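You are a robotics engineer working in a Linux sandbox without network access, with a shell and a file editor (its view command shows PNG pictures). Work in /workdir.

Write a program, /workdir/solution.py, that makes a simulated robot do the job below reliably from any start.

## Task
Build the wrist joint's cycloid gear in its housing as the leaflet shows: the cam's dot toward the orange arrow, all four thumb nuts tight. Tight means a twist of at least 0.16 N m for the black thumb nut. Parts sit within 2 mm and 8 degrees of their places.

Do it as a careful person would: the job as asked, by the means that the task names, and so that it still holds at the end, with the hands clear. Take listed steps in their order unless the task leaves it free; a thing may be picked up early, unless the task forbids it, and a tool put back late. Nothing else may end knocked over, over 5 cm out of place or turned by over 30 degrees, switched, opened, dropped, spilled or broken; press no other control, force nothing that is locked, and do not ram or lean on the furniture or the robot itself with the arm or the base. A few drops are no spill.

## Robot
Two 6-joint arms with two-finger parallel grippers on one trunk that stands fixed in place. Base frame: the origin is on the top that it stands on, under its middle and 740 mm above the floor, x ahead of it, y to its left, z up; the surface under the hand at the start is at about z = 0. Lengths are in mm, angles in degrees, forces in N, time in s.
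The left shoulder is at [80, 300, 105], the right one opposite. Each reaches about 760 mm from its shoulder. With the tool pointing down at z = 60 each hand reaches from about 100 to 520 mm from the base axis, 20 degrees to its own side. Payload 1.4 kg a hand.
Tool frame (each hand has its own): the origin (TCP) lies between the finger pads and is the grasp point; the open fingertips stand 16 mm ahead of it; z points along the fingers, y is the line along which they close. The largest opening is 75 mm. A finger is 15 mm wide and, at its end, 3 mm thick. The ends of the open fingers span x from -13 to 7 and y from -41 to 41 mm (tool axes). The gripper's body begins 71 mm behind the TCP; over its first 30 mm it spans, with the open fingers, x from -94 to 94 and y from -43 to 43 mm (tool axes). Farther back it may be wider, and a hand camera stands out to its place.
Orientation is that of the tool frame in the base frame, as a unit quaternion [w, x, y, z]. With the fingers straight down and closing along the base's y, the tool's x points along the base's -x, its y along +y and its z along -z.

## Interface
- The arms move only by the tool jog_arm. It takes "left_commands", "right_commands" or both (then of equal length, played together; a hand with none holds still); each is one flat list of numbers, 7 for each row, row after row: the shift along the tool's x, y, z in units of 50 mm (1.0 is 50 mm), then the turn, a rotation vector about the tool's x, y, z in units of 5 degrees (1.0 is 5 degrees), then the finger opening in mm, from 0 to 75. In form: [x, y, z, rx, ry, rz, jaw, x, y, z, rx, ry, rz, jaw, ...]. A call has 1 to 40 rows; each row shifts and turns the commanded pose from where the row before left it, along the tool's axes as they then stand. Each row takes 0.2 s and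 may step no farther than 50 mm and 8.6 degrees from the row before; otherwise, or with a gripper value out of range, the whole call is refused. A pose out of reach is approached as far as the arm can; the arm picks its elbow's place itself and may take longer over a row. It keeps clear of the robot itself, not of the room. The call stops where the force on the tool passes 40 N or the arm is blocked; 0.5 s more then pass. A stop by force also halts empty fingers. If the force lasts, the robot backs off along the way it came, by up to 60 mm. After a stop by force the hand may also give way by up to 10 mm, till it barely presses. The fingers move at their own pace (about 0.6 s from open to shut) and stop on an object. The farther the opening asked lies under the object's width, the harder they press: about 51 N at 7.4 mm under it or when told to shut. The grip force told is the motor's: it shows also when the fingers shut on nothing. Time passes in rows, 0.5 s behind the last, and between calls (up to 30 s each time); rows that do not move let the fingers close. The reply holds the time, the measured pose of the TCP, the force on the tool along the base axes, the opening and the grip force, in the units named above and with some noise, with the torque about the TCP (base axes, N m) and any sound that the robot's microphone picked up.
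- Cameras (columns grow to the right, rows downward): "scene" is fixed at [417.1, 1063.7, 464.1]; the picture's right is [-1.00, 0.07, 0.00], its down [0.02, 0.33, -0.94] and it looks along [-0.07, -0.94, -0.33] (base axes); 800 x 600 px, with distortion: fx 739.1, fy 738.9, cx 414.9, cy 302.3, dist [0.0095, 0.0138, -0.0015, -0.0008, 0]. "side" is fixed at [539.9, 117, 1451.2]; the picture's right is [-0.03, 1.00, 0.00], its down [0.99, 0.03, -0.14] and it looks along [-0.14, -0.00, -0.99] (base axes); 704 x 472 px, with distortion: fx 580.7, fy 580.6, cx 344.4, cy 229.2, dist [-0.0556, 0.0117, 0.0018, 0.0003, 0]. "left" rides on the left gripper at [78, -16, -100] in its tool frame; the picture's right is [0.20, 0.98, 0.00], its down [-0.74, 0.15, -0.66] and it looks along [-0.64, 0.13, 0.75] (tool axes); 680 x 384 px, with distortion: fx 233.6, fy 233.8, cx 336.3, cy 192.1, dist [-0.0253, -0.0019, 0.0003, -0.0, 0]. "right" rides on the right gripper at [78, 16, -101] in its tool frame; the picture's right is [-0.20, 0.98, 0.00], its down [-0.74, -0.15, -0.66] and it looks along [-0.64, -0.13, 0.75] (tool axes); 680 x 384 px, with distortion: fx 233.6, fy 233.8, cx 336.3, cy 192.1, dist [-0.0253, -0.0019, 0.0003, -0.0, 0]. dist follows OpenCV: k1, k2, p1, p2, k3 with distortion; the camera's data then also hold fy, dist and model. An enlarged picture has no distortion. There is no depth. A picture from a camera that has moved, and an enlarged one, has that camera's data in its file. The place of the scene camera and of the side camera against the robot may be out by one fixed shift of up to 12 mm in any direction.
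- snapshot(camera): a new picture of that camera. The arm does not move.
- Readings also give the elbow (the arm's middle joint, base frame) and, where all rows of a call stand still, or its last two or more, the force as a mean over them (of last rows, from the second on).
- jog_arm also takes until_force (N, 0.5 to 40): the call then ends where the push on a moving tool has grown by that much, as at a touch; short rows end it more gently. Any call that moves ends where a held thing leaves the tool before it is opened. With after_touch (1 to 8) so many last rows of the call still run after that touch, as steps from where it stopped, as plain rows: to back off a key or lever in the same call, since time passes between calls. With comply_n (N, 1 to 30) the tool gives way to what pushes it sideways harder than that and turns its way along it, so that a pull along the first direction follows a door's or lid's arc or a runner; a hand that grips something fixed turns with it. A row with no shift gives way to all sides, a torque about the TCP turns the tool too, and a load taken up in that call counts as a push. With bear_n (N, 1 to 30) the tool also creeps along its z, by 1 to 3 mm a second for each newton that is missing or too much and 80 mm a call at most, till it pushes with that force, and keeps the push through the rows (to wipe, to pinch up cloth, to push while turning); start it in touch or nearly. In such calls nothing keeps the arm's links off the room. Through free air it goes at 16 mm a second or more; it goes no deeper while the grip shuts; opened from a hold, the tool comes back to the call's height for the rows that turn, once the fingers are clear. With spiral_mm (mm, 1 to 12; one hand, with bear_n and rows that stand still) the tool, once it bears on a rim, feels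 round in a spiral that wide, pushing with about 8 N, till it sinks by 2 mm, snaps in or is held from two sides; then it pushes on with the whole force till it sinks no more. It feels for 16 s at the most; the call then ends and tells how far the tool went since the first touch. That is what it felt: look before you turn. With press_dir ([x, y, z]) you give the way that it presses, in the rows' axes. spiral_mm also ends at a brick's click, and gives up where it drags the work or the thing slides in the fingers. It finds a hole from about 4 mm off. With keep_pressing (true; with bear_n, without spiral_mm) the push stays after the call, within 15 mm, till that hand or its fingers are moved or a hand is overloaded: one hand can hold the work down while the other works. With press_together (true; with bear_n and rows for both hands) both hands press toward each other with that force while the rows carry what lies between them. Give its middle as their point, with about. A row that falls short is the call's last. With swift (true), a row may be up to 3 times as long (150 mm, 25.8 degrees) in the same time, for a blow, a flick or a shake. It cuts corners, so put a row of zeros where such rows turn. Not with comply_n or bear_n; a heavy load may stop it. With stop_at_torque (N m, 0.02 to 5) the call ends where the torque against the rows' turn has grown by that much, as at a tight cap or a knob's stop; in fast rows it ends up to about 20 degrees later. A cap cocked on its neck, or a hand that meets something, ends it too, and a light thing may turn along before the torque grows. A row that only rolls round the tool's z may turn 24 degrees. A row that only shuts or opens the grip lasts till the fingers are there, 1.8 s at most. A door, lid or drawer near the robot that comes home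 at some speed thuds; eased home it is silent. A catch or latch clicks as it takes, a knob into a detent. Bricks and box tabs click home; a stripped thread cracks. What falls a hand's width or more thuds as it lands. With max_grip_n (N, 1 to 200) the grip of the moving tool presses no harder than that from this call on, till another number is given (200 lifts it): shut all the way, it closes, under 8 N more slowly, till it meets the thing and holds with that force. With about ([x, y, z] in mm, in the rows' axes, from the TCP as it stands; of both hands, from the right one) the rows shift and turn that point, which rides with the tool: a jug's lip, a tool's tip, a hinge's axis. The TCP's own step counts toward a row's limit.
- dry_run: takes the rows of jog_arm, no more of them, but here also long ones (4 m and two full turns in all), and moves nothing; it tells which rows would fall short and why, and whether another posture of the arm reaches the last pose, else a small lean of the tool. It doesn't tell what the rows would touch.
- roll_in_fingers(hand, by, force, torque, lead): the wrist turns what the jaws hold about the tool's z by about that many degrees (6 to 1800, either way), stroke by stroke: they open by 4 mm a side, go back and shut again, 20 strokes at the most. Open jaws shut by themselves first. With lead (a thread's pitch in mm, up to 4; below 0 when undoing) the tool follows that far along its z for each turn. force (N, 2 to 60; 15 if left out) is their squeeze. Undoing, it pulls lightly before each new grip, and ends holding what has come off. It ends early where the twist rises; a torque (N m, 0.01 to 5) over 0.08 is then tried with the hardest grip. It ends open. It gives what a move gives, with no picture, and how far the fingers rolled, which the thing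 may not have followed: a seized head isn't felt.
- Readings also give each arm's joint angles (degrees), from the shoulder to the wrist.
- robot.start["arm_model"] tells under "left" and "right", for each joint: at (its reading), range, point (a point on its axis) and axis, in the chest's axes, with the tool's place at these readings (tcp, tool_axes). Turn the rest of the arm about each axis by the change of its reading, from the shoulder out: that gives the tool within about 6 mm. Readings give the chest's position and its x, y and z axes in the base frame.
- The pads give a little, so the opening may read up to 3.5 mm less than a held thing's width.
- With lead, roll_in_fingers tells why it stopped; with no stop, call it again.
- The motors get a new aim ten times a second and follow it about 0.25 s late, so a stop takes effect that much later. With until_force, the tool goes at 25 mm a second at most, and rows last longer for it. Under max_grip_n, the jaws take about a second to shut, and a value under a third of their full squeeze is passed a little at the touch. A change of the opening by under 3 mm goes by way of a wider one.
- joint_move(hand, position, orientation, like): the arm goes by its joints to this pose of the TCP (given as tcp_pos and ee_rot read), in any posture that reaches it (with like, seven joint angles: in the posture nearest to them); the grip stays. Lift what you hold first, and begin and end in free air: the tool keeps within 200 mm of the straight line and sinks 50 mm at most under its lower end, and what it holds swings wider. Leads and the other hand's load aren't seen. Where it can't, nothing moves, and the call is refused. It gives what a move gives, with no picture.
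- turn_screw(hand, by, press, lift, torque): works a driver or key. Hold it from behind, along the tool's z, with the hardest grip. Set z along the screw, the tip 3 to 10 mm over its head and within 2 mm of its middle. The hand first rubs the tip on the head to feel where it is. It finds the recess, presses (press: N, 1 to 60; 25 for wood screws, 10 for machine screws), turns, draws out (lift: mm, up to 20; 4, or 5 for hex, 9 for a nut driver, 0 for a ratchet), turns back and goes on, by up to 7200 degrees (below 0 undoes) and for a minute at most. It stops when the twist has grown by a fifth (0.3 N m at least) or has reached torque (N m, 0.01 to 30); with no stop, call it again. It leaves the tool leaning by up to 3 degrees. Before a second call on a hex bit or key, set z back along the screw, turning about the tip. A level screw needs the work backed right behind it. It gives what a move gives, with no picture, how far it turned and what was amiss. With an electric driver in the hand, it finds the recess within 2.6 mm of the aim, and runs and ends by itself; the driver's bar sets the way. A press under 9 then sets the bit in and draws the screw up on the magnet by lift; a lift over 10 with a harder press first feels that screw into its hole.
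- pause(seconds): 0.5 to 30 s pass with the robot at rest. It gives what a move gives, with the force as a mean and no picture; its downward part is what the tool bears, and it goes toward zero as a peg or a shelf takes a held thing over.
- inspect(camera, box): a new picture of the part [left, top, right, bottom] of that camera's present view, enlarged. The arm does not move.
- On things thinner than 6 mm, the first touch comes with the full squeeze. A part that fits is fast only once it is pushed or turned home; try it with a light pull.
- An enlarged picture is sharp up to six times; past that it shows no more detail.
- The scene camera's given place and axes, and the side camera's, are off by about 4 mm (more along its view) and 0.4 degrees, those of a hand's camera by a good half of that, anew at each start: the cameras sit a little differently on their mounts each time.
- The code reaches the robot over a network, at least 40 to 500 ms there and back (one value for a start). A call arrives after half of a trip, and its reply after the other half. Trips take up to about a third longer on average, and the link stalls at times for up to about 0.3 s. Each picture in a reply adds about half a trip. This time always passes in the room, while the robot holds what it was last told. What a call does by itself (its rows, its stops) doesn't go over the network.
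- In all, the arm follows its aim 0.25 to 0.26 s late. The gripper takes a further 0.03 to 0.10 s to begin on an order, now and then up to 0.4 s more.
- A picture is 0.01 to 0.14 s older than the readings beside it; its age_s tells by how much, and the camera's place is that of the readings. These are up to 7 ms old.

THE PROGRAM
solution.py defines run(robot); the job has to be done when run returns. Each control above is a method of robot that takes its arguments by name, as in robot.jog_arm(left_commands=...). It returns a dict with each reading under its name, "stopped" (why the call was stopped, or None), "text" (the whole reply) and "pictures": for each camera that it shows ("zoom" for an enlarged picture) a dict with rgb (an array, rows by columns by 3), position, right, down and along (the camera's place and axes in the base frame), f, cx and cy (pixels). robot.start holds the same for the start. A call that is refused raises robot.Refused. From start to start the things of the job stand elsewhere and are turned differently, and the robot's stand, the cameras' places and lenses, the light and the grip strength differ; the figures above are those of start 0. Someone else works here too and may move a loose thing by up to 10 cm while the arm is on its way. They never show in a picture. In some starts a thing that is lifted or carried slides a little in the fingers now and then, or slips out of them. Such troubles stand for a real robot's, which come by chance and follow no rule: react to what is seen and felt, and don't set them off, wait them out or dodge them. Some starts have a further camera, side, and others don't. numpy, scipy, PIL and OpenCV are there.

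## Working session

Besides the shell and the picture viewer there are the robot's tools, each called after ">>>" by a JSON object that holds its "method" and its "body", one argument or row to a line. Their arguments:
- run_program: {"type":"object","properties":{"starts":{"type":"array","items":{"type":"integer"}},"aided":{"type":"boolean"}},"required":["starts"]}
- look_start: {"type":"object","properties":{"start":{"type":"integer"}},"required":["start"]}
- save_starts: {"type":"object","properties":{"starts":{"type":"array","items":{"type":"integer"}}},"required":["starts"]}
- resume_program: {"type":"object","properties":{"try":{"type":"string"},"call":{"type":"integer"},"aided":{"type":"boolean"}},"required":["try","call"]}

Start 0 reads:
time: 0.0
left_tcp_pos: [397.5, 297.3, 126.5]
left_ee_rot: [-0.012, -0.001, 1.0, -0.001]
left_force: [-0.3, 0.0, 1.0]
left_torque: [-0.01, -0.03, 0.0]
left_grip_width: 75.1
left_gripper_force: 0.1
left_joint angles: [0.4, 26.1, 0.0, 72.3, 83.0, 89.9, 0.4]
left_elbow: [199.8, 299.7, 341.7]
right_tcp_pos: [309.3, -297.1, 181.1]
right_ee_rot: [0.249, -0.002, 0.969, 0.003]
right_force: [0.6, -0.1, 0.8]
right_torque: [-0.03, 0.0, 0.01]
right_grip_width: 75.1
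right_gripper_force: 0.1
right_joint angles: [0.5, -20.6, 0.0, 110.4, 61.4, 89.9, 0.3]
right_elbow: [-14.8, -301.4, 351.1]
chest position: [-0.0, -0.0, 104.9]
chest axes: [[1.0, 0.0, 0.0], [0.0, 1.0, 0.0], [0.0, 0.0, 1.0]]
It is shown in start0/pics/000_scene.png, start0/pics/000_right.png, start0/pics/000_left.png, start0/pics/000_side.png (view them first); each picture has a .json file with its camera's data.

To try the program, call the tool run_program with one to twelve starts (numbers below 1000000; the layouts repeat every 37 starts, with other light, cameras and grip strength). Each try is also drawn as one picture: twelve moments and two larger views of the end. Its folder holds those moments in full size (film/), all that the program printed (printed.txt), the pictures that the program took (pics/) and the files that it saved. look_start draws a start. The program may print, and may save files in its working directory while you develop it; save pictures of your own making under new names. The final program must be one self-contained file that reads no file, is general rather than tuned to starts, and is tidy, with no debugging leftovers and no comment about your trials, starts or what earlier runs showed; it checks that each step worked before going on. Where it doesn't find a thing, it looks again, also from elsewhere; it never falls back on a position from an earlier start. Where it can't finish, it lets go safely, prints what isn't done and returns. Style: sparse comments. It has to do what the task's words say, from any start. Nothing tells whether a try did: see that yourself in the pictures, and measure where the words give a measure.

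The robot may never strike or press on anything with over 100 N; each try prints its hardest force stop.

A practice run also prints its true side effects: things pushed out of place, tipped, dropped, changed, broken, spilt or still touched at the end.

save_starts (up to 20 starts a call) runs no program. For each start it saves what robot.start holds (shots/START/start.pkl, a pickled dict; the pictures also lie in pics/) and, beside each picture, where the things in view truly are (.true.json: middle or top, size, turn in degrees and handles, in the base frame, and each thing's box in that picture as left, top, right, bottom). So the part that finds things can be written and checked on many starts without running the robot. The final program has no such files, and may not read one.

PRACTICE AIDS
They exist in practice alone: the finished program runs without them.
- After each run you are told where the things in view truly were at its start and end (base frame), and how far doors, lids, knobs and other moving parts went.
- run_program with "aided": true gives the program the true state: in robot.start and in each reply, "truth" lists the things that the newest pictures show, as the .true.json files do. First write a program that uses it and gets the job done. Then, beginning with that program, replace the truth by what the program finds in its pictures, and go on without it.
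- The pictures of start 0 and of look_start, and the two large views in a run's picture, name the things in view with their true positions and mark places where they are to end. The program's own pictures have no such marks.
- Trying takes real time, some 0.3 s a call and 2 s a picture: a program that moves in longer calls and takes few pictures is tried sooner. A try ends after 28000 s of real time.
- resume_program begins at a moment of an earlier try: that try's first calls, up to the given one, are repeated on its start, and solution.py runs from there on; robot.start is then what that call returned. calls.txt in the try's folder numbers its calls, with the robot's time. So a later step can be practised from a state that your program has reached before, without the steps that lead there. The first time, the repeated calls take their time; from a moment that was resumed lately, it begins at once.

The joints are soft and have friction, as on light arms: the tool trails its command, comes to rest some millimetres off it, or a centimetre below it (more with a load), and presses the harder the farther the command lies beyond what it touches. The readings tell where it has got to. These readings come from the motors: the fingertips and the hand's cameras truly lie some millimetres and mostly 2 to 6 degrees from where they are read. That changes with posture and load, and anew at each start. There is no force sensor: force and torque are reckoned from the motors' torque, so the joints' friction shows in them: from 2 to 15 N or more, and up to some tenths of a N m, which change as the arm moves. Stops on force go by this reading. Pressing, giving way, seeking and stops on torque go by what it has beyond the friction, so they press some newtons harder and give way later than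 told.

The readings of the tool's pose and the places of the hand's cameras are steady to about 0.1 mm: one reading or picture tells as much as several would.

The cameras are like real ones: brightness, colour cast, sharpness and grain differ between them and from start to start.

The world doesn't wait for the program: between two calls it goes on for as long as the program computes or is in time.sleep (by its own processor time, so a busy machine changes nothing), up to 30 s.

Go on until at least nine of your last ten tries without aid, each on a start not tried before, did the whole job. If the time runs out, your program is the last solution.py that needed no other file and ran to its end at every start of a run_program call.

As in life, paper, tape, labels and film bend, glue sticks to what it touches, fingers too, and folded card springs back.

```bash
cd /workdir; ls -laR . | head -50; nproc; free -g; python3 -V; pip list 2>/dev/null | head -50
```

```text
.:
total 16
drwxr-xr-x  4 agent agent 4096 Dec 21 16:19 .
drwxr-xr-x 22 root  root  4096 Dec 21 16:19 ..
drwxr-xr-x  2 agent agent 4096 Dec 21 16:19 pics
drwxr-xr-x  3 agent agent 4096 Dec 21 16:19 start0

./pics:
total 8
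drwxr-xr-x 2 agent agent 4096 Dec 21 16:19 .
drwxr-xr-x 4 agent agent 4096 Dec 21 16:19 ..

./start0:
total 12
drwxr-xr-x 3 agent agent 4096 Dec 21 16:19 .
drwxr-xr-x 4 agent agent 4096 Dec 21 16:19 ..
drwxr-xr-x 2 agent agent 4096 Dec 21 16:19 pics

./start0/pics:
total 1608
drwxr-xr-x 2 agent agent   4096 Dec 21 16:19 .
drwxr-xr-x 3 agent agent   4096 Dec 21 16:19 ..
-rw-r--r-- 1 agent agent    271 Jan  1  1970 000_left.json
-rw-r--r-- 1 agent agent 324085 Jan  1  1970 000_left.png
-rw-r--r-- 1 agent agent    274 Jan  1  1970 000_right.json
-rw-r--r-- 1 agent agent 293384 Jan  1  1970 000_right.png
-rw-r--r-- 1 agent agent    273 Jan  1  1970 000_scene.json
-rw-r--r-- 1 agent agent 575599 Jan  1  1970 000_scene.png
-rw-r--r-- 1 agent agent    271 Jan  1  1970 000_side.json
-rw-r--r-- 1 agent agent 421827 Jan  1  1970 000_side.png
2
               total        used        free      shared  buff/cache   available
Mem:               3           0           3           0           0           3
Swap:              0           0           0
Python 3.13.15
```

View /workdir/start0/pics/000_scene.png

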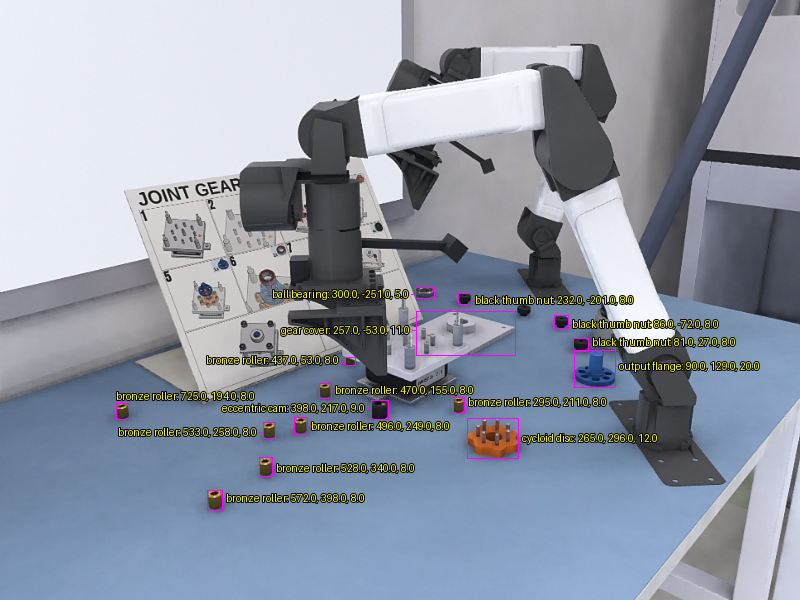

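View /workdir/start0/pics/000_right.png

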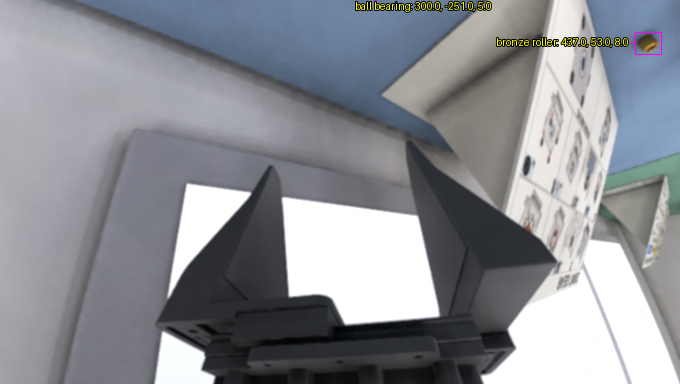

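View /workdir/start0/pics/000_left.png

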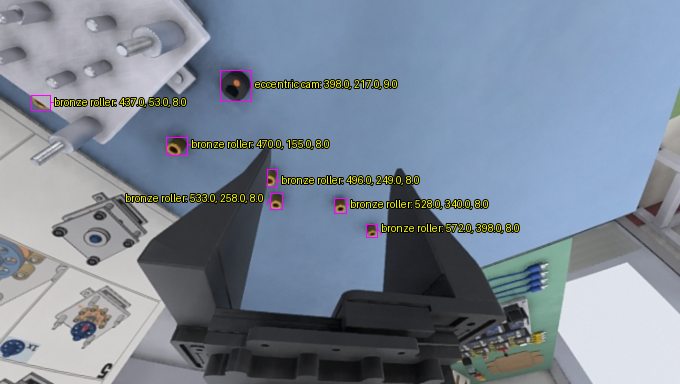

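View /workdir/start0/pics/000_side.png

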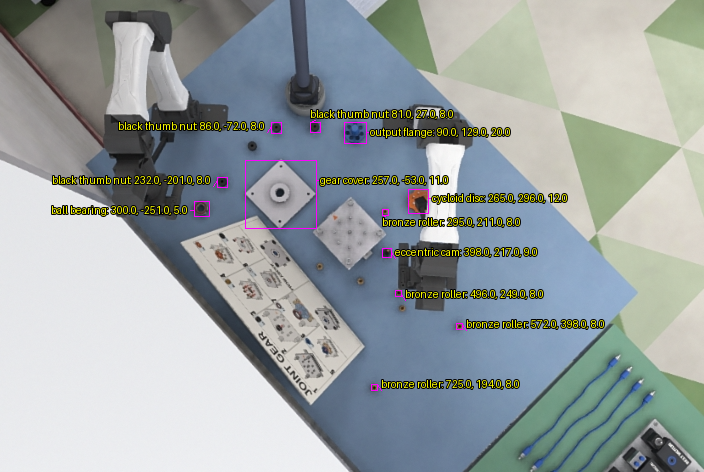

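>>> {"method": "save_starts", "body": {
  "starts": [0,1,2,3,4,5,6,7,8,9,10,11,12,13,14,15,16,17,18,19]
}}

```text
shots/0: start.pkl, pics/000_scene.true.json, pics/000_right.true.json, pics/000_left.true.json, pics/000_side.true.json
shots/1: start.pkl, pics/000_scene.true.json, pics/000_right.true.json, pics/000_left.true.json, pics/000_side.true.json
shots/2: start.pkl, pics/000_scene.true.json, pics/000_right.true.json, pics/000_left.true.json, pics/000_side.true.json
shots/3: start.pkl, pics/000_scene.true.json, pics/000_right.true.json, pics/000_left.true.json, pics/000_side.true.json
shots/4: start.pkl, pics/000_scene.true.json, pics/000_right.true.json, pics/000_left.true.json, pics/000_side.true.json
shots/5: start.pkl, pics/000_scene.true.json, pics/000_right.true.json, pics/000_left.true.json, pics/000_side.true.json
shots/6: start.pkl, pics/000_scene.true.json, pics/000_right.true.json, pics/000_left.true.json, pics/000_side.true.json
shots/7: start.pkl, pics/000_scene.true.json, pics/000_right.true.json, pics/000_left.true.json, pics/000_side.true.json
shots/8: start.pkl, pics/000_scene.true.json, pics/000_right.true.json, pics/000_left.true.json, pics/000_side.true.json
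shots/9: start.pkl, pics/000_scene.true.json, pics/000_right.true.json, pics/000_left.true.json, pics/000_side.true.json
shots/10: start.pkl, pics/000_scene.true.json, pics/000_right.true.json, pics/000_left.true.json, pics/000_side.true.json
shots/11: start.pkl, pics/000_scene.true.json, pics/000_right.true.json, pics/000_left.true.json, pics/000_side.true.json
shots/12: start.pkl, pics/000_scene.true.json, pics/000_right.true.json, pics/000_left.true.json, pics/000_side.true.json
shots/13: start.pkl, pics/000_scene.true.json, pics/000_right.true.json, pics/000_left.true.json, pics/000_side.true.json
shots/14: start.pkl, pics/000_scene.true.json, pics/000_right.true.json, pics/000_left.true.json, pics/000_side.true.json
shots/15: start.pkl, pics/000_scene.true.json, pics/000_right.true.json, pics/000_left.true.json, pics/000_side.true.json
shots/16: start.pkl, pics/000_scene.true.json, pics/000_right.true.json, pics/000_left.true.json, pics/000_side.true.json
shots/17: start.pkl, pics/000_scene.true.json, pics/000_right.true.json, pics/000_left.true.json, pics/000_side.true.json
shots/18: start.pkl, pics/000_scene.true.json, pics/000_right.true.json, pics/000_left.true.json, pics/000_side.true.json
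shots/19: start.pkl, pics/000_scene.true.json, pics/000_right.true.json, pics/000_left.true.json, pics/000_side.true.json
```

```bash
cd /workdir; ls shots/0 shots/0/pics; for c in side scene left; do echo; echo $c; cat shots/0/pics/000_$c.true.json; done; python3 -c "
import pickle
s=pickle.load(open('shots/0/start.pkl','rb'))
for k,v in s.items():
    if k=='pictures':
        for c,p in v.items(): print(c,{a:(b if a!='rgb' else b.shape) for a,b in p.items()})
    else: print(k,':',v)
"
```

```text
shots/0:
pics
start.pkl

shots/0/pics:
000_left.json
000_left.png
000_left.true.json
000_right.json
000_right.png
000_right.true.json
000_scene.json
000_scene.png
000_scene.true.json
000_side.json
000_side.png
000_side.true.json

side
{"time_s": 0.0, "things": [{"name": "eccentric cam", "centre": [398.0, 217.0, 9.0], "size": [21.0, 21.0, 18.0], "yaw": 151.0, "tilt": 0, "foot_top_z": [0.0, 18.0], "box": [382, 248, 391, 257]}, {"name": "bronze roller", "centre": [437.0, 53.0, 8.0], "size": [14.0, 14.0, 16.0], "yaw": 129.0, "tilt": 0, "foot_top_z": [0.0, 16.0]}, {"name": "bronze roller", "centre": [470.0, 155.0, 8.0], "size": [14.0, 14.0, 16.0], "yaw": -99.0, "tilt": 0, "foot_top_z": [0.0, 16.0]}, {"name": "bronze roller", "centre": [725.0, 194.0, 8.0], "size": [14.0, 14.0, 16.0], "yaw": -50.0, "tilt": 0, "foot_top_z": [0.0, 16.0], "box": [371, 384, 377, 390]}, {"name": "bronze roller", "centre": [533.0, 258.0, 8.0], "size": [14.0, 14.0, 16.0], "yaw": -103.0, "tilt": 0, "foot_top_z": [0.0, 16.0]}, {"name": "bronze roller", "centre": [496.0, 249.0, 8.0], "size": [14.0, 14.0, 16.0], "yaw": -144.0, "tilt": 0, "foot_top_z": [0.0, 16.0], "box": [395, 290, 401, 296]}, {"name": "bronze roller", "centre": [528.0, 340.0, 8.0], "size": [14.0, 14.0, 16.0], "yaw": 64.0, "tilt": 0, "foot_top_z":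 [0.0, 16.0]}, {"name": "bronze roller", "centre": [295.0, 211.0, 8.0], "size": [14.0, 14.0, 16.0], "yaw": -171.0, "tilt": 0, "foot_top_z": [0.0, 16.0], "box": [382, 209, 388, 215]}, {"name": "bronze roller", "centre": [572.0, 398.0, 8.0], "size": [14.0, 14.0, 16.0], "yaw": -78.0, "tilt": 0, "foot_top_z": [0.0, 16.0], "box": [456, 323, 462, 329]}, {"name": "cycloid disc", "centre": [265.0, 296.0, 12.0], "size": [60.0, 60.0, 24.0], "yaw": 118.0, "tilt": 0, "foot_top_z": [0.0, 25.0], "box": [408, 189, 428, 213]}, {"name": "output flange", "centre": [90.0, 129.0, 20.0], "size": [56.0, 56.0, 40.0], "yaw": 153.0, "tilt": 0, "foot_top_z": [0.0, 40.0], "box": [344, 122, 366, 143]}, {"name": "ball bearing", "centre": [300.0, -251.0, 5.0], "size": [36.0, 36.0, 10.0], "yaw": -135.0, "tilt": 0, "foot_top_z": [0.0, 10.0], "box": [194, 201, 209, 216]}, {"name": "gear cover", "centre": [257.0, -53.0, 11.0], "size": [126.0, 126.0, 22.0], "yaw": -133.0, "tilt": 0, "foot_top_z": [0.0, 22.0], "box": [245, 160, 316, 228]}, {"name": "black thumb nut", "centre": [81.0, 27.0, 8.0], "size": [23.0, 23.0, 15.0], "yaw": -90.0, "tilt": 0, "foot_top_z": [0.0, 15.0], "box": [310, 122, 320, 132]}, {"name": "black thumb nut", "centre": [86.0, -72.0, 8.0], "size": [23.0, 23.0, 15.0], "yaw": 84.0, "tilt": 0, "foot_top_z": [0.0, 15.0], "box": [271, 122, 281, 133]}, {"name": "black thumb nut", "centre": [232.0, -201.0, 8.0], "size": [23.0, 23.0, 15.0], "yaw": -112.0, "tilt": 0, "foot_top_z": [0.0, 15.0], "box": [217, 177, 227, 187]}]}
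scene
{"time_s": 0.0, "things": [{"name": "eccentric cam", "centre": [398.0, 217.0, 9.0], "size": [21.0, 21.0, 18.0], "yaw": 151.0, "tilt": 0, "foot_top_z": [0.0, 18.0], "box": [371, 400, 388, 419]}, {"name": "bronze roller", "centre": [437.0, 53.0, 8.0], "size": [14.0, 14.0, 16.0], "yaw": 129.0, "tilt": 0, "foot_top_z": [0.0, 16.0], "box": [345, 357, 355, 365]}, {"name": "bronze roller", "centre": [470.0, 155.0, 8.0], "size": [14.0, 14.0, 16.0], "yaw": -99.0, "tilt": 0, "foot_top_z": [0.0, 16.0], "box": [319, 383, 331, 398]}, {"name": "bronze roller", "centre": [725.0, 194.0, 8.0], "size": [14.0, 14.0, 16.0], "yaw": -50.0, "tilt": 0, "foot_top_z": [0.0, 16.0], "box": [116, 403, 129, 419]}, {"name": "bronze roller", "centre": [533.0, 258.0, 8.0], "size": [14.0, 14.0, 16.0], "yaw": -103.0, "tilt": 0, "foot_top_z": [0.0, 16.0], "box": [263, 422, 275, 438]}, {"name": "bronze roller", "centre": [496.0, 249.0, 8.0], "size": [14.0, 14.0, 16.0], "yaw": -144.0, "tilt": 0, "foot_top_z": [0.0, 16.0], "box": [294, 417, 307, 434]}, {"name": "bronze roller", "centre": [528.0, 340.0, 8.0], "size": [14.0, 14.0, 16.0], "yaw": 64.0, "tilt": 0, "foot_top_z": [0.0, 16.0], "box": [259, 457, 272, 476]}, {"name": "bronze roller", "centre": [295.0, 211.0, 8.0], "size": [14.0, 14.0, 16.0], "yaw": -171.0, "tilt": 0, "foot_top_z": [0.0, 16.0], "box": [453, 397, 464, 413]}, {"name": "bronze roller", "centre": [572.0, 398.0, 8.0], "size": [14.0, 14.0, 16.0], "yaw": -78.0, "tilt": 0, "foot_top_z": [0.0, 16.0], "box": [207, 490, 222, 510]}, {"name": "cycloid disc", "centre": [265.0, 296.0, 12.0], "size": [60.0, 60.0, 24.0], "yaw": 118.0, "tilt": 0, "foot_top_z": [0.0, 25.0], "box": [467, 418, 518, 458]}, {"name": "output flange", "centre": [90.0, 129.0, 20.0], "size": [56.0, 56.0, 40.0], "yaw": 153.0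, "tilt": 0, "foot_top_z": [0.0, 40.0], "box": [574, 350, 615, 387]}, {"name": "ball bearing", "centre": [300.0, -251.0, 5.0], "size": [36.0, 36.0, 10.0], "yaw": -135.0, "tilt": 0, "foot_top_z": [0.0, 10.0], "box": [415, 287, 434, 298]}, {"name": "gear cover", "centre": [257.0, -53.0, 11.0], "size": [126.0, 126.0, 22.0], "yaw": -133.0, "tilt": 0, "foot_top_z": [0.0, 22.0], "box": [416, 311, 515, 355]}, {"name": "black thumb nut", "centre": [81.0, 27.0, 8.0], "size": [23.0, 23.0, 15.0], "yaw": -90.0, "tilt": 0, "foot_top_z": [0.0, 15.0], "box": [573, 338, 588, 351]}, {"name": "black thumb nut", "centre": [86.0, -72.0, 8.0], "size": [23.0, 23.0, 15.0], "yaw": 84.0, "tilt": 0, "foot_top_z": [0.0, 15.0], "box": [554, 315, 568, 328]}, {"name": "black thumb nut", "centre": [232.0, -201.0, 8.0], "size": [23.0, 23.0, 15.0], "yaw": -112.0, "tilt": 0, "foot_top_z": [0.0, 15.0], "box": [458, 293, 471, 304]}]}
left
{"time_s": 0.0, "things": [{"name": "eccentric cam", "centre": [398.0, 217.0, 9.0], "size": [21.0, 21.0, 18.0], "yaw": 151.0, "tilt": 0, "foot_top_z": [0.0, 18.0], "box": [220, 70, 251, 101]}, {"name": "bronze roller", "centre": [437.0, 53.0, 8.0], "size": [14.0, 14.0, 16.0], "yaw": 129.0, "tilt": 0, "foot_top_z": [0.0, 16.0], "box": [31, 95, 50, 110]}, {"name": "bronze roller", "centre": [470.0, 155.0, 8.0], "size": [14.0, 14.0, 16.0], "yaw": -99.0, "tilt": 0, "foot_top_z": [0.0, 16.0], "box": [166, 137, 187, 155]}, {"name": "bronze roller", "centre": [725.0, 194.0, 8.0], "size": [14.0, 14.0, 16.0], "yaw": -50.0, "tilt": 0, "foot_top_z": [0.0, 16.0]}, {"name": "bronze roller", "centre": [533.0, 258.0, 8.0], "size": [14.0, 14.0, 16.0], "yaw": -103.0, "tilt": 0, "foot_top_z": [0.0, 16.0], "box": [270, 193, 282, 209]}, {"name": "bronze roller", "centre": [496.0, 249.0, 8.0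], "size": [14.0, 14.0, 16.0], "yaw": -144.0, "tilt": 0, "foot_top_z": [0.0, 16.0], "box": [267, 169, 277, 186]}, {"name": "bronze roller", "centre": [528.0, 340.0, 8.0], "size": [14.0, 14.0, 16.0], "yaw": 64.0, "tilt": 0, "foot_top_z": [0.0, 16.0], "box": [334, 198, 346, 213]}, {"name": "bronze roller", "centre": [295.0, 211.0, 8.0], "size": [14.0, 14.0, 16.0], "yaw": -171.0, "tilt": 0, "foot_top_z": [0.0, 16.0]}, {"name": "bronze roller", "centre": [572.0, 398.0, 8.0], "size": [14.0, 14.0, 16.0], "yaw": -78.0, "tilt": 0, "foot_top_z": [0.0, 16.0], "box": [366, 224, 377, 237]}, {"name": "cycloid disc", "centre": [265.0, 296.0, 12.0], "size": [60.0, 60.0, 24.0], "yaw": 118.0, "tilt": 0, "foot_top_z": [0.0, 25.0]}, {"name": "output flange", "centre": [90.0, 129.0, 20.0], "size": [56.0, 56.0, 40.0], "yaw": 153.0, "tilt": 0, "foot_top_z": [0.0, 40.0]}, {"name": "ball bearing", "centre": [300.0, -251.0, 5.0], "size": [36.0, 36.0, 10.0], "yaw": -135.0, "tilt": 0, "foot_top_z": [0.0, 10.0]}, {"name": "gear cover", "centre": [257.0, -53.0, 11.0], "size": [126.0, 126.0, 22.0], "yaw": -133.0, "tilt": 0, "foot_top_z": [0.0, 22.0]}, {"name": "black thumb nut", "centre": [81.0, 27.0, 8.0], "size": [23.0, 23.0, 15.0], "yaw": -90.0, "tilt": 0, "foot_top_z": [0.0, 15.0]}, {"name": "black thumb nut", "centre": [86.0, -72.0, 8.0], "size": [23.0, 23.0, 15.0], "yaw": 84.0, "tilt": 0, "foot_top_z": [0.0, 15.0]}, {"name": "black thumb nut", "centre": [232.0, -201.0, 8.0], "size": [23.0, 23.0, 15.0], "yaw": -112.0, "tilt": 0, "foot_top_z": [0.0, 15.0]}]}stopped : None
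text : time: 0.0
left_tcp_pos: [397.5, 297.3, 126.5]
left_ee_rot: [-0.012, -0.001, 1.0, -0.001]
left_force: [-0.3, 0.0, 1.0]
left_torque: [-0.01, -0.03, 0.0]
left_grip_width: 75.1
left_gripper_force: 0.1
left_joint angles: [0.4, 26.1, 0.0, 72.3, 83.0, 89.9, 0.4]
left_elbow: [199.8, 299.7, 341.7]
right_tcp_pos: [309.3, -297.1, 181.1]
right_ee_rot: [0.249, -0.002, 0.969, 0.003]
right_force: [0.6, -0.1, 0.8]
right_torque: [-0.03, 0.0, 0.01]
right_grip_width: 75.1
right_gripper_force: 0.1
right_joint angles: [0.5, -20.6, 0.0, 110.4, 61.4, 89.9, 0.3]
right_elbow: [-14.8, -301.4, 351.1]
chest position: [-0.0, -0.0, 104.9]
chest axes: [[1.0, 0.0, 0.0], [0.0, 1.0, 0.0], [0.0, 0.0, 1.0]]
time : 0.0
left_tcp_pos : [397.5, 297.3, 126.5]
left_ee_rot : [-0.012, -0.001, 1.0, -0.001]
left_force : [-0.3, 0.0, 1.0]
left_torque : [-0.01, -0.03, 0.0]
left_grip_width : 75.1
left_gripper_force : 0.1
left_joint angles : [0.4, 26.1, 0.0, 72.3, 83.0, 89.9, 0.4]
left_elbow : [199.8, 299.7, 341.7]
right_tcp_pos : [309.3, -297.1, 181.1]
right_ee_rot : [0.249, -0.002, 0.969, 0.003]
right_force : [0.6, -0.1, 0.8]
right_torque : [-0.03, 0.0, 0.01]
right_grip_width : 75.1
right_gripper_force : 0.1
right_joint angles : [0.5, -20.6, 0.0, 110.4, 61.4, 89.9, 0.3]
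right_elbow : [-14.8, -301.4, 351.1]
chest position : [-0.0, -0.0, 104.9]
chest axes : [[1.0, 0.0, 0.0], [0.0, 1.0, 0.0], [0.0, 0.0, 1.0]]
scene {'position': array([ 417.1, 1063.7,  464.1]), 'right': array([-0.9975,  0.0713,  0.    ]), 'down': array([ 0.0238,  0.3338, -0.9424]), 'along': array([-0.0672, -0.94  , -0.3346]), 'f': 739.1, 'cx': 414.9, 'cy': 302.3, 'fy': 738.9, 'dist': array([ 0.0095,  0.0138, -0.0015, -0.0008,  0.    ]), 'model': 'radial', 'age_s': 0.036, 'rgb': (600, 800, 3)}
right {'position': array([ 191.5, -282.6,  231.5]), 'right': array([0.1747, 0.9793, 0.1025]), 'down': array([ 0.3309, -0.1564,  0.9306]), 'along': array([ 0.9274, -0.1286, -0.3513]), 'f': 233.6, 'cx': 336.3, 'cy': 192.1, 'fy': 233.8, 'dist': array([-0.0253, -0.0019,  0.0003, -0.    ,  0.    ]), 'model': 'radial', 'age_s': 0.031, 'rgb': (384, 680, 3)}
left {'position': array([321.4, 280.9, 230.3]), 'right': array([-0.203 ,  0.9791,  0.0029]), 'down': array([0.7532, 0.1543, 0.6395]), 'along': array([ 0.6258,  0.1319, -0.7688]), 'f': 233.6, 'cx': 336.3, 'cy': 192.1, 'fy': 233.8, 'dist': array([-0.0253, -0.0019,  0.0003, -0.    ,  0.    ]), 'model': 'radial', 'age_s': 0.038, 'rgb': (384, 680, 3)}
side {'position': array([ 539.9,  117. , 1451.2]), 'right': array([-0.0299,  0.9996,  0.    ]), 'down': array([ 0.99  ,  0.0296, -0.138 ]), 'along': array([-0.1379, -0.0041, -0.9904]), 'f': 580.7, 'cx': 344.4, 'cy': 229.2, 'fy': 580.6, 'dist': array([-0.0556,  0.0117,  0.0018,  0.0003,  0.    ]), 'model': 'radial', 'age_s': 0.025, 'rgb': (472, 704, 3)}
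arm_model : {'left': {'at': [0.36, 26.05, 0.0, 72.35, 82.96, 89.87, 0.43], 'range': [[-148.0, 173.0], [-88.0, 118.0], [0.0, 0.0], [2.0, 175.0], [-88.0, 88.0], [2.0, 178.0], [-118.0, 118.0]], 'point': [[60.0, 300.0, -40.9], [80.0, 299.9, 0.0], [80.0, 299.9, 0.0], [195.9, 299.1, 237.2], [447.1, 297.6, 260.8], [484.8, 297.4, 185.9], [444.5, 297.5, 151.5]], 'axis': [[0.0, 0.0, -1.0], [0.0062, 1.0, 0.0], [0.0, 0.0, 0.0], [0.0062, 1.0, 0.0], [0.0062, 1.0, 0.0], [0.9997, -0.0062, -0.0237], [0.0237, 0.0021, 0.9997]], 'slides': [False, False, False, False, False, False, False], 'tcp': [397.4, 297.2, 21.6], 'tool_axes': [[-0.9997, -0.0012, 0.0237], [-0.0013, 1.0, -0.0021], [-0.0237, -0.0021, -0.9997]]}, 'right': {'at': [0.48, -20.55, 0.0, 110.37, 61.41, 89.86, 0.34], 'range': [[-148.0, 173.0], [-88.0, 118.0], [0.0, 0.0], [2.0, 175.0], [-88.0, 88.0], [2.0, 178.0], [-118.0, 118.0]], 'point': [[60.0, -300.0, -40.9], [80.0, -299.8, 0.0], [80.0, -299.8, 0.0], [-12.7, -300.6, 247.2], [232.1, -298.5, 308.0], [302.4, -298.0, 262.2], [284.7, -298.0, 212.2]], 'axis': [[0.0, 0.0, 1.0], [-0.0084, 1.0, 0.0], [0.0, 0.0, 0.0], [-0.0084, 1.0, 0.0], [-0.0084, 1.0, 0.0], [-0.8765, -0.0074, -0.4814], [0.4814, 0.0065, -0.8765]], 'slides': [False, False, False, False, False, False, False], 'tcp': [309.2, -297.2, 76.2], 'tool_axes': [[-0.8765, -0.0015, -0.4814], [-0.0045, 1.0, 0.005], [0.4814, 0.0065, -0.8765]]}}
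```

>>> {"method": "save_starts", "body": {
  "starts": [20,21,22,23,24,25,26,27,28,29,30,31,32,33,34,35,36]
}}

```text
shots/20: start.pkl, pics/000_scene.true.json, pics/000_right.true.json, pics/000_left.true.json, pics/000_side.true.json
shots/21: start.pkl, pics/000_scene.true.json, pics/000_right.true.json, pics/000_left.true.json, pics/000_side.true.json
shots/22: start.pkl, pics/000_scene.true.json, pics/000_right.true.json, pics/000_left.true.json, pics/000_side.true.json
shots/23: start.pkl, pics/000_scene.true.json, pics/000_right.true.json, pics/000_left.true.json, pics/000_side.true.json
shots/24: start.pkl, pics/000_scene.true.json, pics/000_right.true.json, pics/000_left.true.json, pics/000_side.true.json
shots/25: start.pkl, pics/000_scene.true.json, pics/000_right.true.json, pics/000_left.true.json, pics/000_side.true.json
shots/26: start.pkl, pics/000_scene.true.json, pics/000_right.true.json, pics/000_left.true.json, pics/000_side.true.json
shots/27: start.pkl, pics/000_scene.true.json, pics/000_right.true.json, pics/000_left.true.json, pics/000_side.true.json
shots/28: start.pkl, pics/000_scene.true.json, pics/000_right.true.json, pics/000_left.true.json, pics/000_side.true.json
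shots/29: start.pkl, pics/000_scene.true.json, pics/000_right.true.json, pics/000_left.true.json, pics/000_side.true.json
shots/30: start.pkl, pics/000_scene.true.json, pics/000_right.true.json, pics/000_left.true.json, pics/000_side.true.json
shots/31: start.pkl, pics/000_scene.true.json, pics/000_right.true.json, pics/000_left.true.json, pics/000_side.true.json
shots/32: start.pkl, pics/000_scene.true.json, pics/000_right.true.json, pics/000_left.true.json, pics/000_side.true.json
shots/33: start.pkl, pics/000_scene.true.json, pics/000_right.true.json, pics/000_left.true.json, pics/000_side.true.json
shots/34: start.pkl, pics/000_scene.true.json, pics/000_right.true.json, pics/000_left.true.json, pics/000_side.true.json
shots/35: start.pkl, pics/000_scene.true.json, pics/000_right.true.json, pics/000_left.true.json, pics/000_side.true.json
shots/36: start.pkl, pics/000_scene.true.json, pics/000_right.true.json, pics/000_left.true.json, pics/000_side.true.json
```

```bash
cd /workdir; mkdir -p v; cat > montage.py <<'E'
import pickle,numpy as np,cv2,sys
def m(cam,ids,out,cols,sc):
    ims=[]
    for i in ids:
        s=pickle.load(open(f'shots/{i}/start.pkl','rb'))
        if cam not in s['pictures']: print('no',cam,i); continue
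        im=s['pictures'][cam]['rgb'][:,:,::-1].copy()
        im=cv2.resize(im,None,fx=sc,fy=sc,interpolation=cv2.INTER_AREA)
        cv2.putText(im,str(i),(5,25),0,0.8,(0,0,255),2)
        ims.append(im)
    while len(ims)%cols: ims.append(ims[0]*0)
    cv2.imwrite(out,np.vstack([np.hstack(ims[i:i+cols]) for i in range(0,len(ims),cols)]))
m('side',range(1,10),'v/side1.png',3,0.9)
m('scene',range(1,10),'v/scene1.png',3,0.8)
E
python3 montage.py; python3 -c "
import pickle,json,numpy as np
for i in range(37):
    s=pickle.load(open(f'shots/{i}/start.pkl','rb'))
    p=s['pictures']
    print(i,list(p),s['left_tcp_pos'],s['right_tcp_pos'],p['scene']['position'],p['scene']['f'],p.get('side',{}).get('position'),p['left']['f'],p['right']['f'])
"
```

```text
0 ['scene', 'right', 'left', 'side'] [397.5, 297.3, 126.5] [309.3, -297.1, 181.1] [ 417.1 1063.7  464.1] 739.1 [ 539.9  117.  1451.2] 233.6 233.6
1 ['scene', 'right', 'left', 'side'] [397.6, 296.8, 113.2] [398.2, -297.3, 120.0] [142.1 935.3 401.4] 744.9 [-120.7 -504.2  742. ] 233.6 233.6
2 ['scene', 'right', 'left', 'side'] [397.7, 296.6, 102.4] [399.2, -297.4, 128.1] [-102.  -349.6 1096.3] 684.5 [  71.9  230.2 1096.5] 233.6 233.6
3 ['scene', 'right', 'left', 'side'] [397.7, 297.2, 126.1] [309.3, -296.2, 181.3] [701.7 927.1 403.7] 820.0 [ 291.1   79.6 1094. ] 233.6 233.6
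4 ['scene', 'right', 'left', 'side'] [397.4, 297.0, 107.2] [398.6, -296.9, 118.6] [-212.4 -964.4  366.6] 668.1 [-114.7 -372.5 1421.9] 233.6 233.6
5 ['scene', 'right', 'left', 'side'] [395.9, 297.2, 113.8] [397.8, -297.3, 120.8] [ 67.2 913.4 476.1] 703.0 [ -87.1 -354.6  921.7] 233.6 233.6
6 ['scene', 'right', 'left', 'side'] [397.4, 296.6, 126.5] [309.1, -297.0, 181.0] [-454.2 -105.5  508.3] 780.6 [ 461.2   55.1 1088. ] 233.6 233.6
7 ['scene', 'right', 'left', 'side'] [309.8, 297.7, 182.8] [397.9, -296.6, 118.1] [-462.   261.7  420.4] 711.8 [-345.4 -212.4  858.7] 233.6 233.6
8 ['scene', 'right', 'left', 'side'] [397.4, 297.5, 107.9] [308.8, -297.7, 181.5] [ 264.7 1019.1  420.4] 820.0 [  92.1 -110.1 1435.9] 233.6 233.6
9 ['scene', 'right', 'left', 'side'] [304.4, 297.2, 139.8] [397.9, -297.0, 120.4] [-697.6  526.5  454.5] 820.0 [ 144.8 -242.9 1053.6] 233.6 233.6
10 ['scene', 'right', 'left', 'side'] [397.4, 296.8, 140.4] [307.2, -297.4, 179.7] [1047.5  572.9  424.6] 676.8 [  12.   113.2 1066.1] 233.6 233.6
11 ['scene', 'right', 'left', 'side'] [396.6, 296.7, 118.9] [305.4, -297.1, 125.4] [ 469.  1007.7  467.1] 818.9 [  44.7  132.5 1060.3] 233.6 233.6
12 ['scene', 'right', 'left', 'side'] [304.7, 297.2, 138.0] [398.7, -297.1, 126.7] [-577.1  105.3  360.9] 786.2 [ 195.2 -335.8 1105.6] 233.6 233.6
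13 ['scene', 'right', 'left', 'side'] [397.3, 296.9, 128.2] [310.0, -297.2, 180.8] [478.7 984.7 468.8] 820.0 [ 229.2 -108.9 1086.2] 233.6 233.6
14 ['scene', 'right', 'left', 'side'] [398.4, 296.9, 115.3] [310.1, -296.1, 184.6] [ 178.6 -162.3 1048.5] 582.6 [-123.6  466.9 1371.9] 233.6 233.6
15 ['scene', 'right', 'left', 'side'] [397.5, 296.5, 106.4] [398.5, -297.2, 127.8] [392.8 894.7 328.7] 777.7 [  37.1   98.2 1042.7] 233.6 233.6
16 ['scene', 'right', 'left', 'side'] [398.4, 297.1, 111.5] [305.4, -297.6, 179.6] [407.7 970.4 326.2] 820.0 [ 172.1  438.3 1001.8] 233.6 233.6
17 ['scene', 'right', 'left', 'side'] [297.1, 243.6, 146.6] [397.8, -297.2, 119.9] [  661.1 -1001.3   354.4] 767.3 [  31.9 -387.8 1051.2] 233.6 233.6
18 ['scene', 'right', 'left', 'side'] [305.7, 297.0, 127.1] [398.3, -296.9, 120.5] [-532.2   28.7  387.3] 737.6 [ 194.8 -301.3 1102.2] 233.6 233.6
19 ['scene', 'right', 'left', 'side'] [396.1, 297.0, 139.1] [309.1, -297.9, 181.2] [513.8 938.  515.6] 720.4 [9.0000e-01 1.2240e+02 1.1145e+03] 233.6 233.6
20 ['scene', 'right', 'left', 'side'] [397.1, 296.7, 114.2] [397.5, -297.1, 120.8] [-254.4  977.2  474.7] 809.1 [ 229.6 -166.7 1523.5] 233.6 233.6
21 ['scene', 'right', 'left', 'side'] [306.8, 297.1, 180.2] [397.2, -297.1, 121.8] [-397.7  253.4  443.4] 777.1 [  35.1 -298.7 1049.6] 233.6 233.6
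22 ['scene', 'right', 'left', 'side'] [306.9, 297.2, 180.3] [398.7, -297.3, 118.1] [ 497.9 -979.6  443.6] 707.5 [  24.4 -301.  1031.8] 233.6 233.6
23 ['scene', 'right', 'left', 'side'] [305.5, 297.5, 131.6] [398.0, -296.9, 120.3] [-439.9  152.   559.6] 802.1 [ 452.8 -244.8 1148.9] 233.6 233.6
24 ['scene', 'right', 'left', 'side'] [398.9, 297.1, 113.6] [309.0, -297.5, 181.3] [ 678.7 1252.3  374.1] 820.0 [ 260.8 -137.7 1031.6] 233.6 233.6
25 ['scene', 'right', 'left', 'side'] [397.2, 296.8, 130.5] [308.9, -296.8, 181.2] [-911.6   -9.7  456.2] 820.0 [611.  850.2 641.3] 233.6 233.6
26 ['scene', 'right', 'left', 'side'] [398.8, 297.1, 122.7] [305.2, -297.3, 125.5] [-498.1   21.1  501.3] 749.1 [5.5260e+02 1.1000e+00 1.1086e+03] 233.6 233.6
27 ['scene', 'right', 'left', 'side'] [305.1, 297.4, 134.4] [397.4, -297.4, 120.8] [-498.3  154.4  458.8] 733.9 [  84.6 -312.1 1073.2] 233.6 233.6
28 ['scene', 'right', 'left', 'side'] [298.9, 242.9, 120.3] [397.8, -297.3, 120.7] [-489.8  191.5  458.3] 785.1 [ 149.9 -332.1 1090.7] 233.6 233.6
29 ['scene', 'right', 'left', 'side'] [306.7, 297.1, 180.4] [397.7, -297.1, 121.3] [1092.5 -627.1  441.2] 669.2 [-194.9 -131.2  940.6] 233.6 233.6
30 ['scene', 'right', 'left', 'side'] [396.0, 296.8, 136.7] [307.8, -298.0, 181.9] [-566.9   38.   536.3] 657.2 [ 227.  -151.1 1054.6] 233.6 233.6
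31 ['scene', 'right', 'left', 'side'] [397.4, 297.0, 124.5] [309.1, -297.5, 181.5] [ 506.7 1037.1  331.4] 820.0 [ 101.2  322.  1079. ] 233.6 233.6
32 ['scene', 'right', 'left', 'side'] [305.1, 297.1, 133.4] [398.0, -296.7, 120.1] [-418.5  221.7  565.7] 661.7 [ 287.  -412.3 1078.9] 233.6 233.6
33 ['scene', 'right', 'left', 'side'] [398.6, 297.1, 114.1] [309.8, -295.5, 181.2] [-523.4  -52.3  346.1] 760.1 [-13.9  77.6 978.9] 233.6 233.6
34 ['scene', 'right', 'left', 'side'] [398.1, 296.8, 124.0] [305.2, -297.4, 179.3] [-670.4  -21.7  340.5] 754.9 [ -37.8  235.1 1103.2] 233.6 233.6
35 ['scene', 'right', 'left', 'side'] [396.5, 297.0, 115.5] [398.0, -297.0, 120.6] [   90.6 -1416.2   556. ] 820.0 [-135.8  298.4 1007.2] 233.6 233.6
36 ['scene', 'right', 'left', 'side'] [398.0, 296.6, 120.7] [300.0, -242.9, 125.4] [ 633.3   86.6 1002.3] 735.5 [-171.5  319.1 1323.1] 233.6 233.6
```

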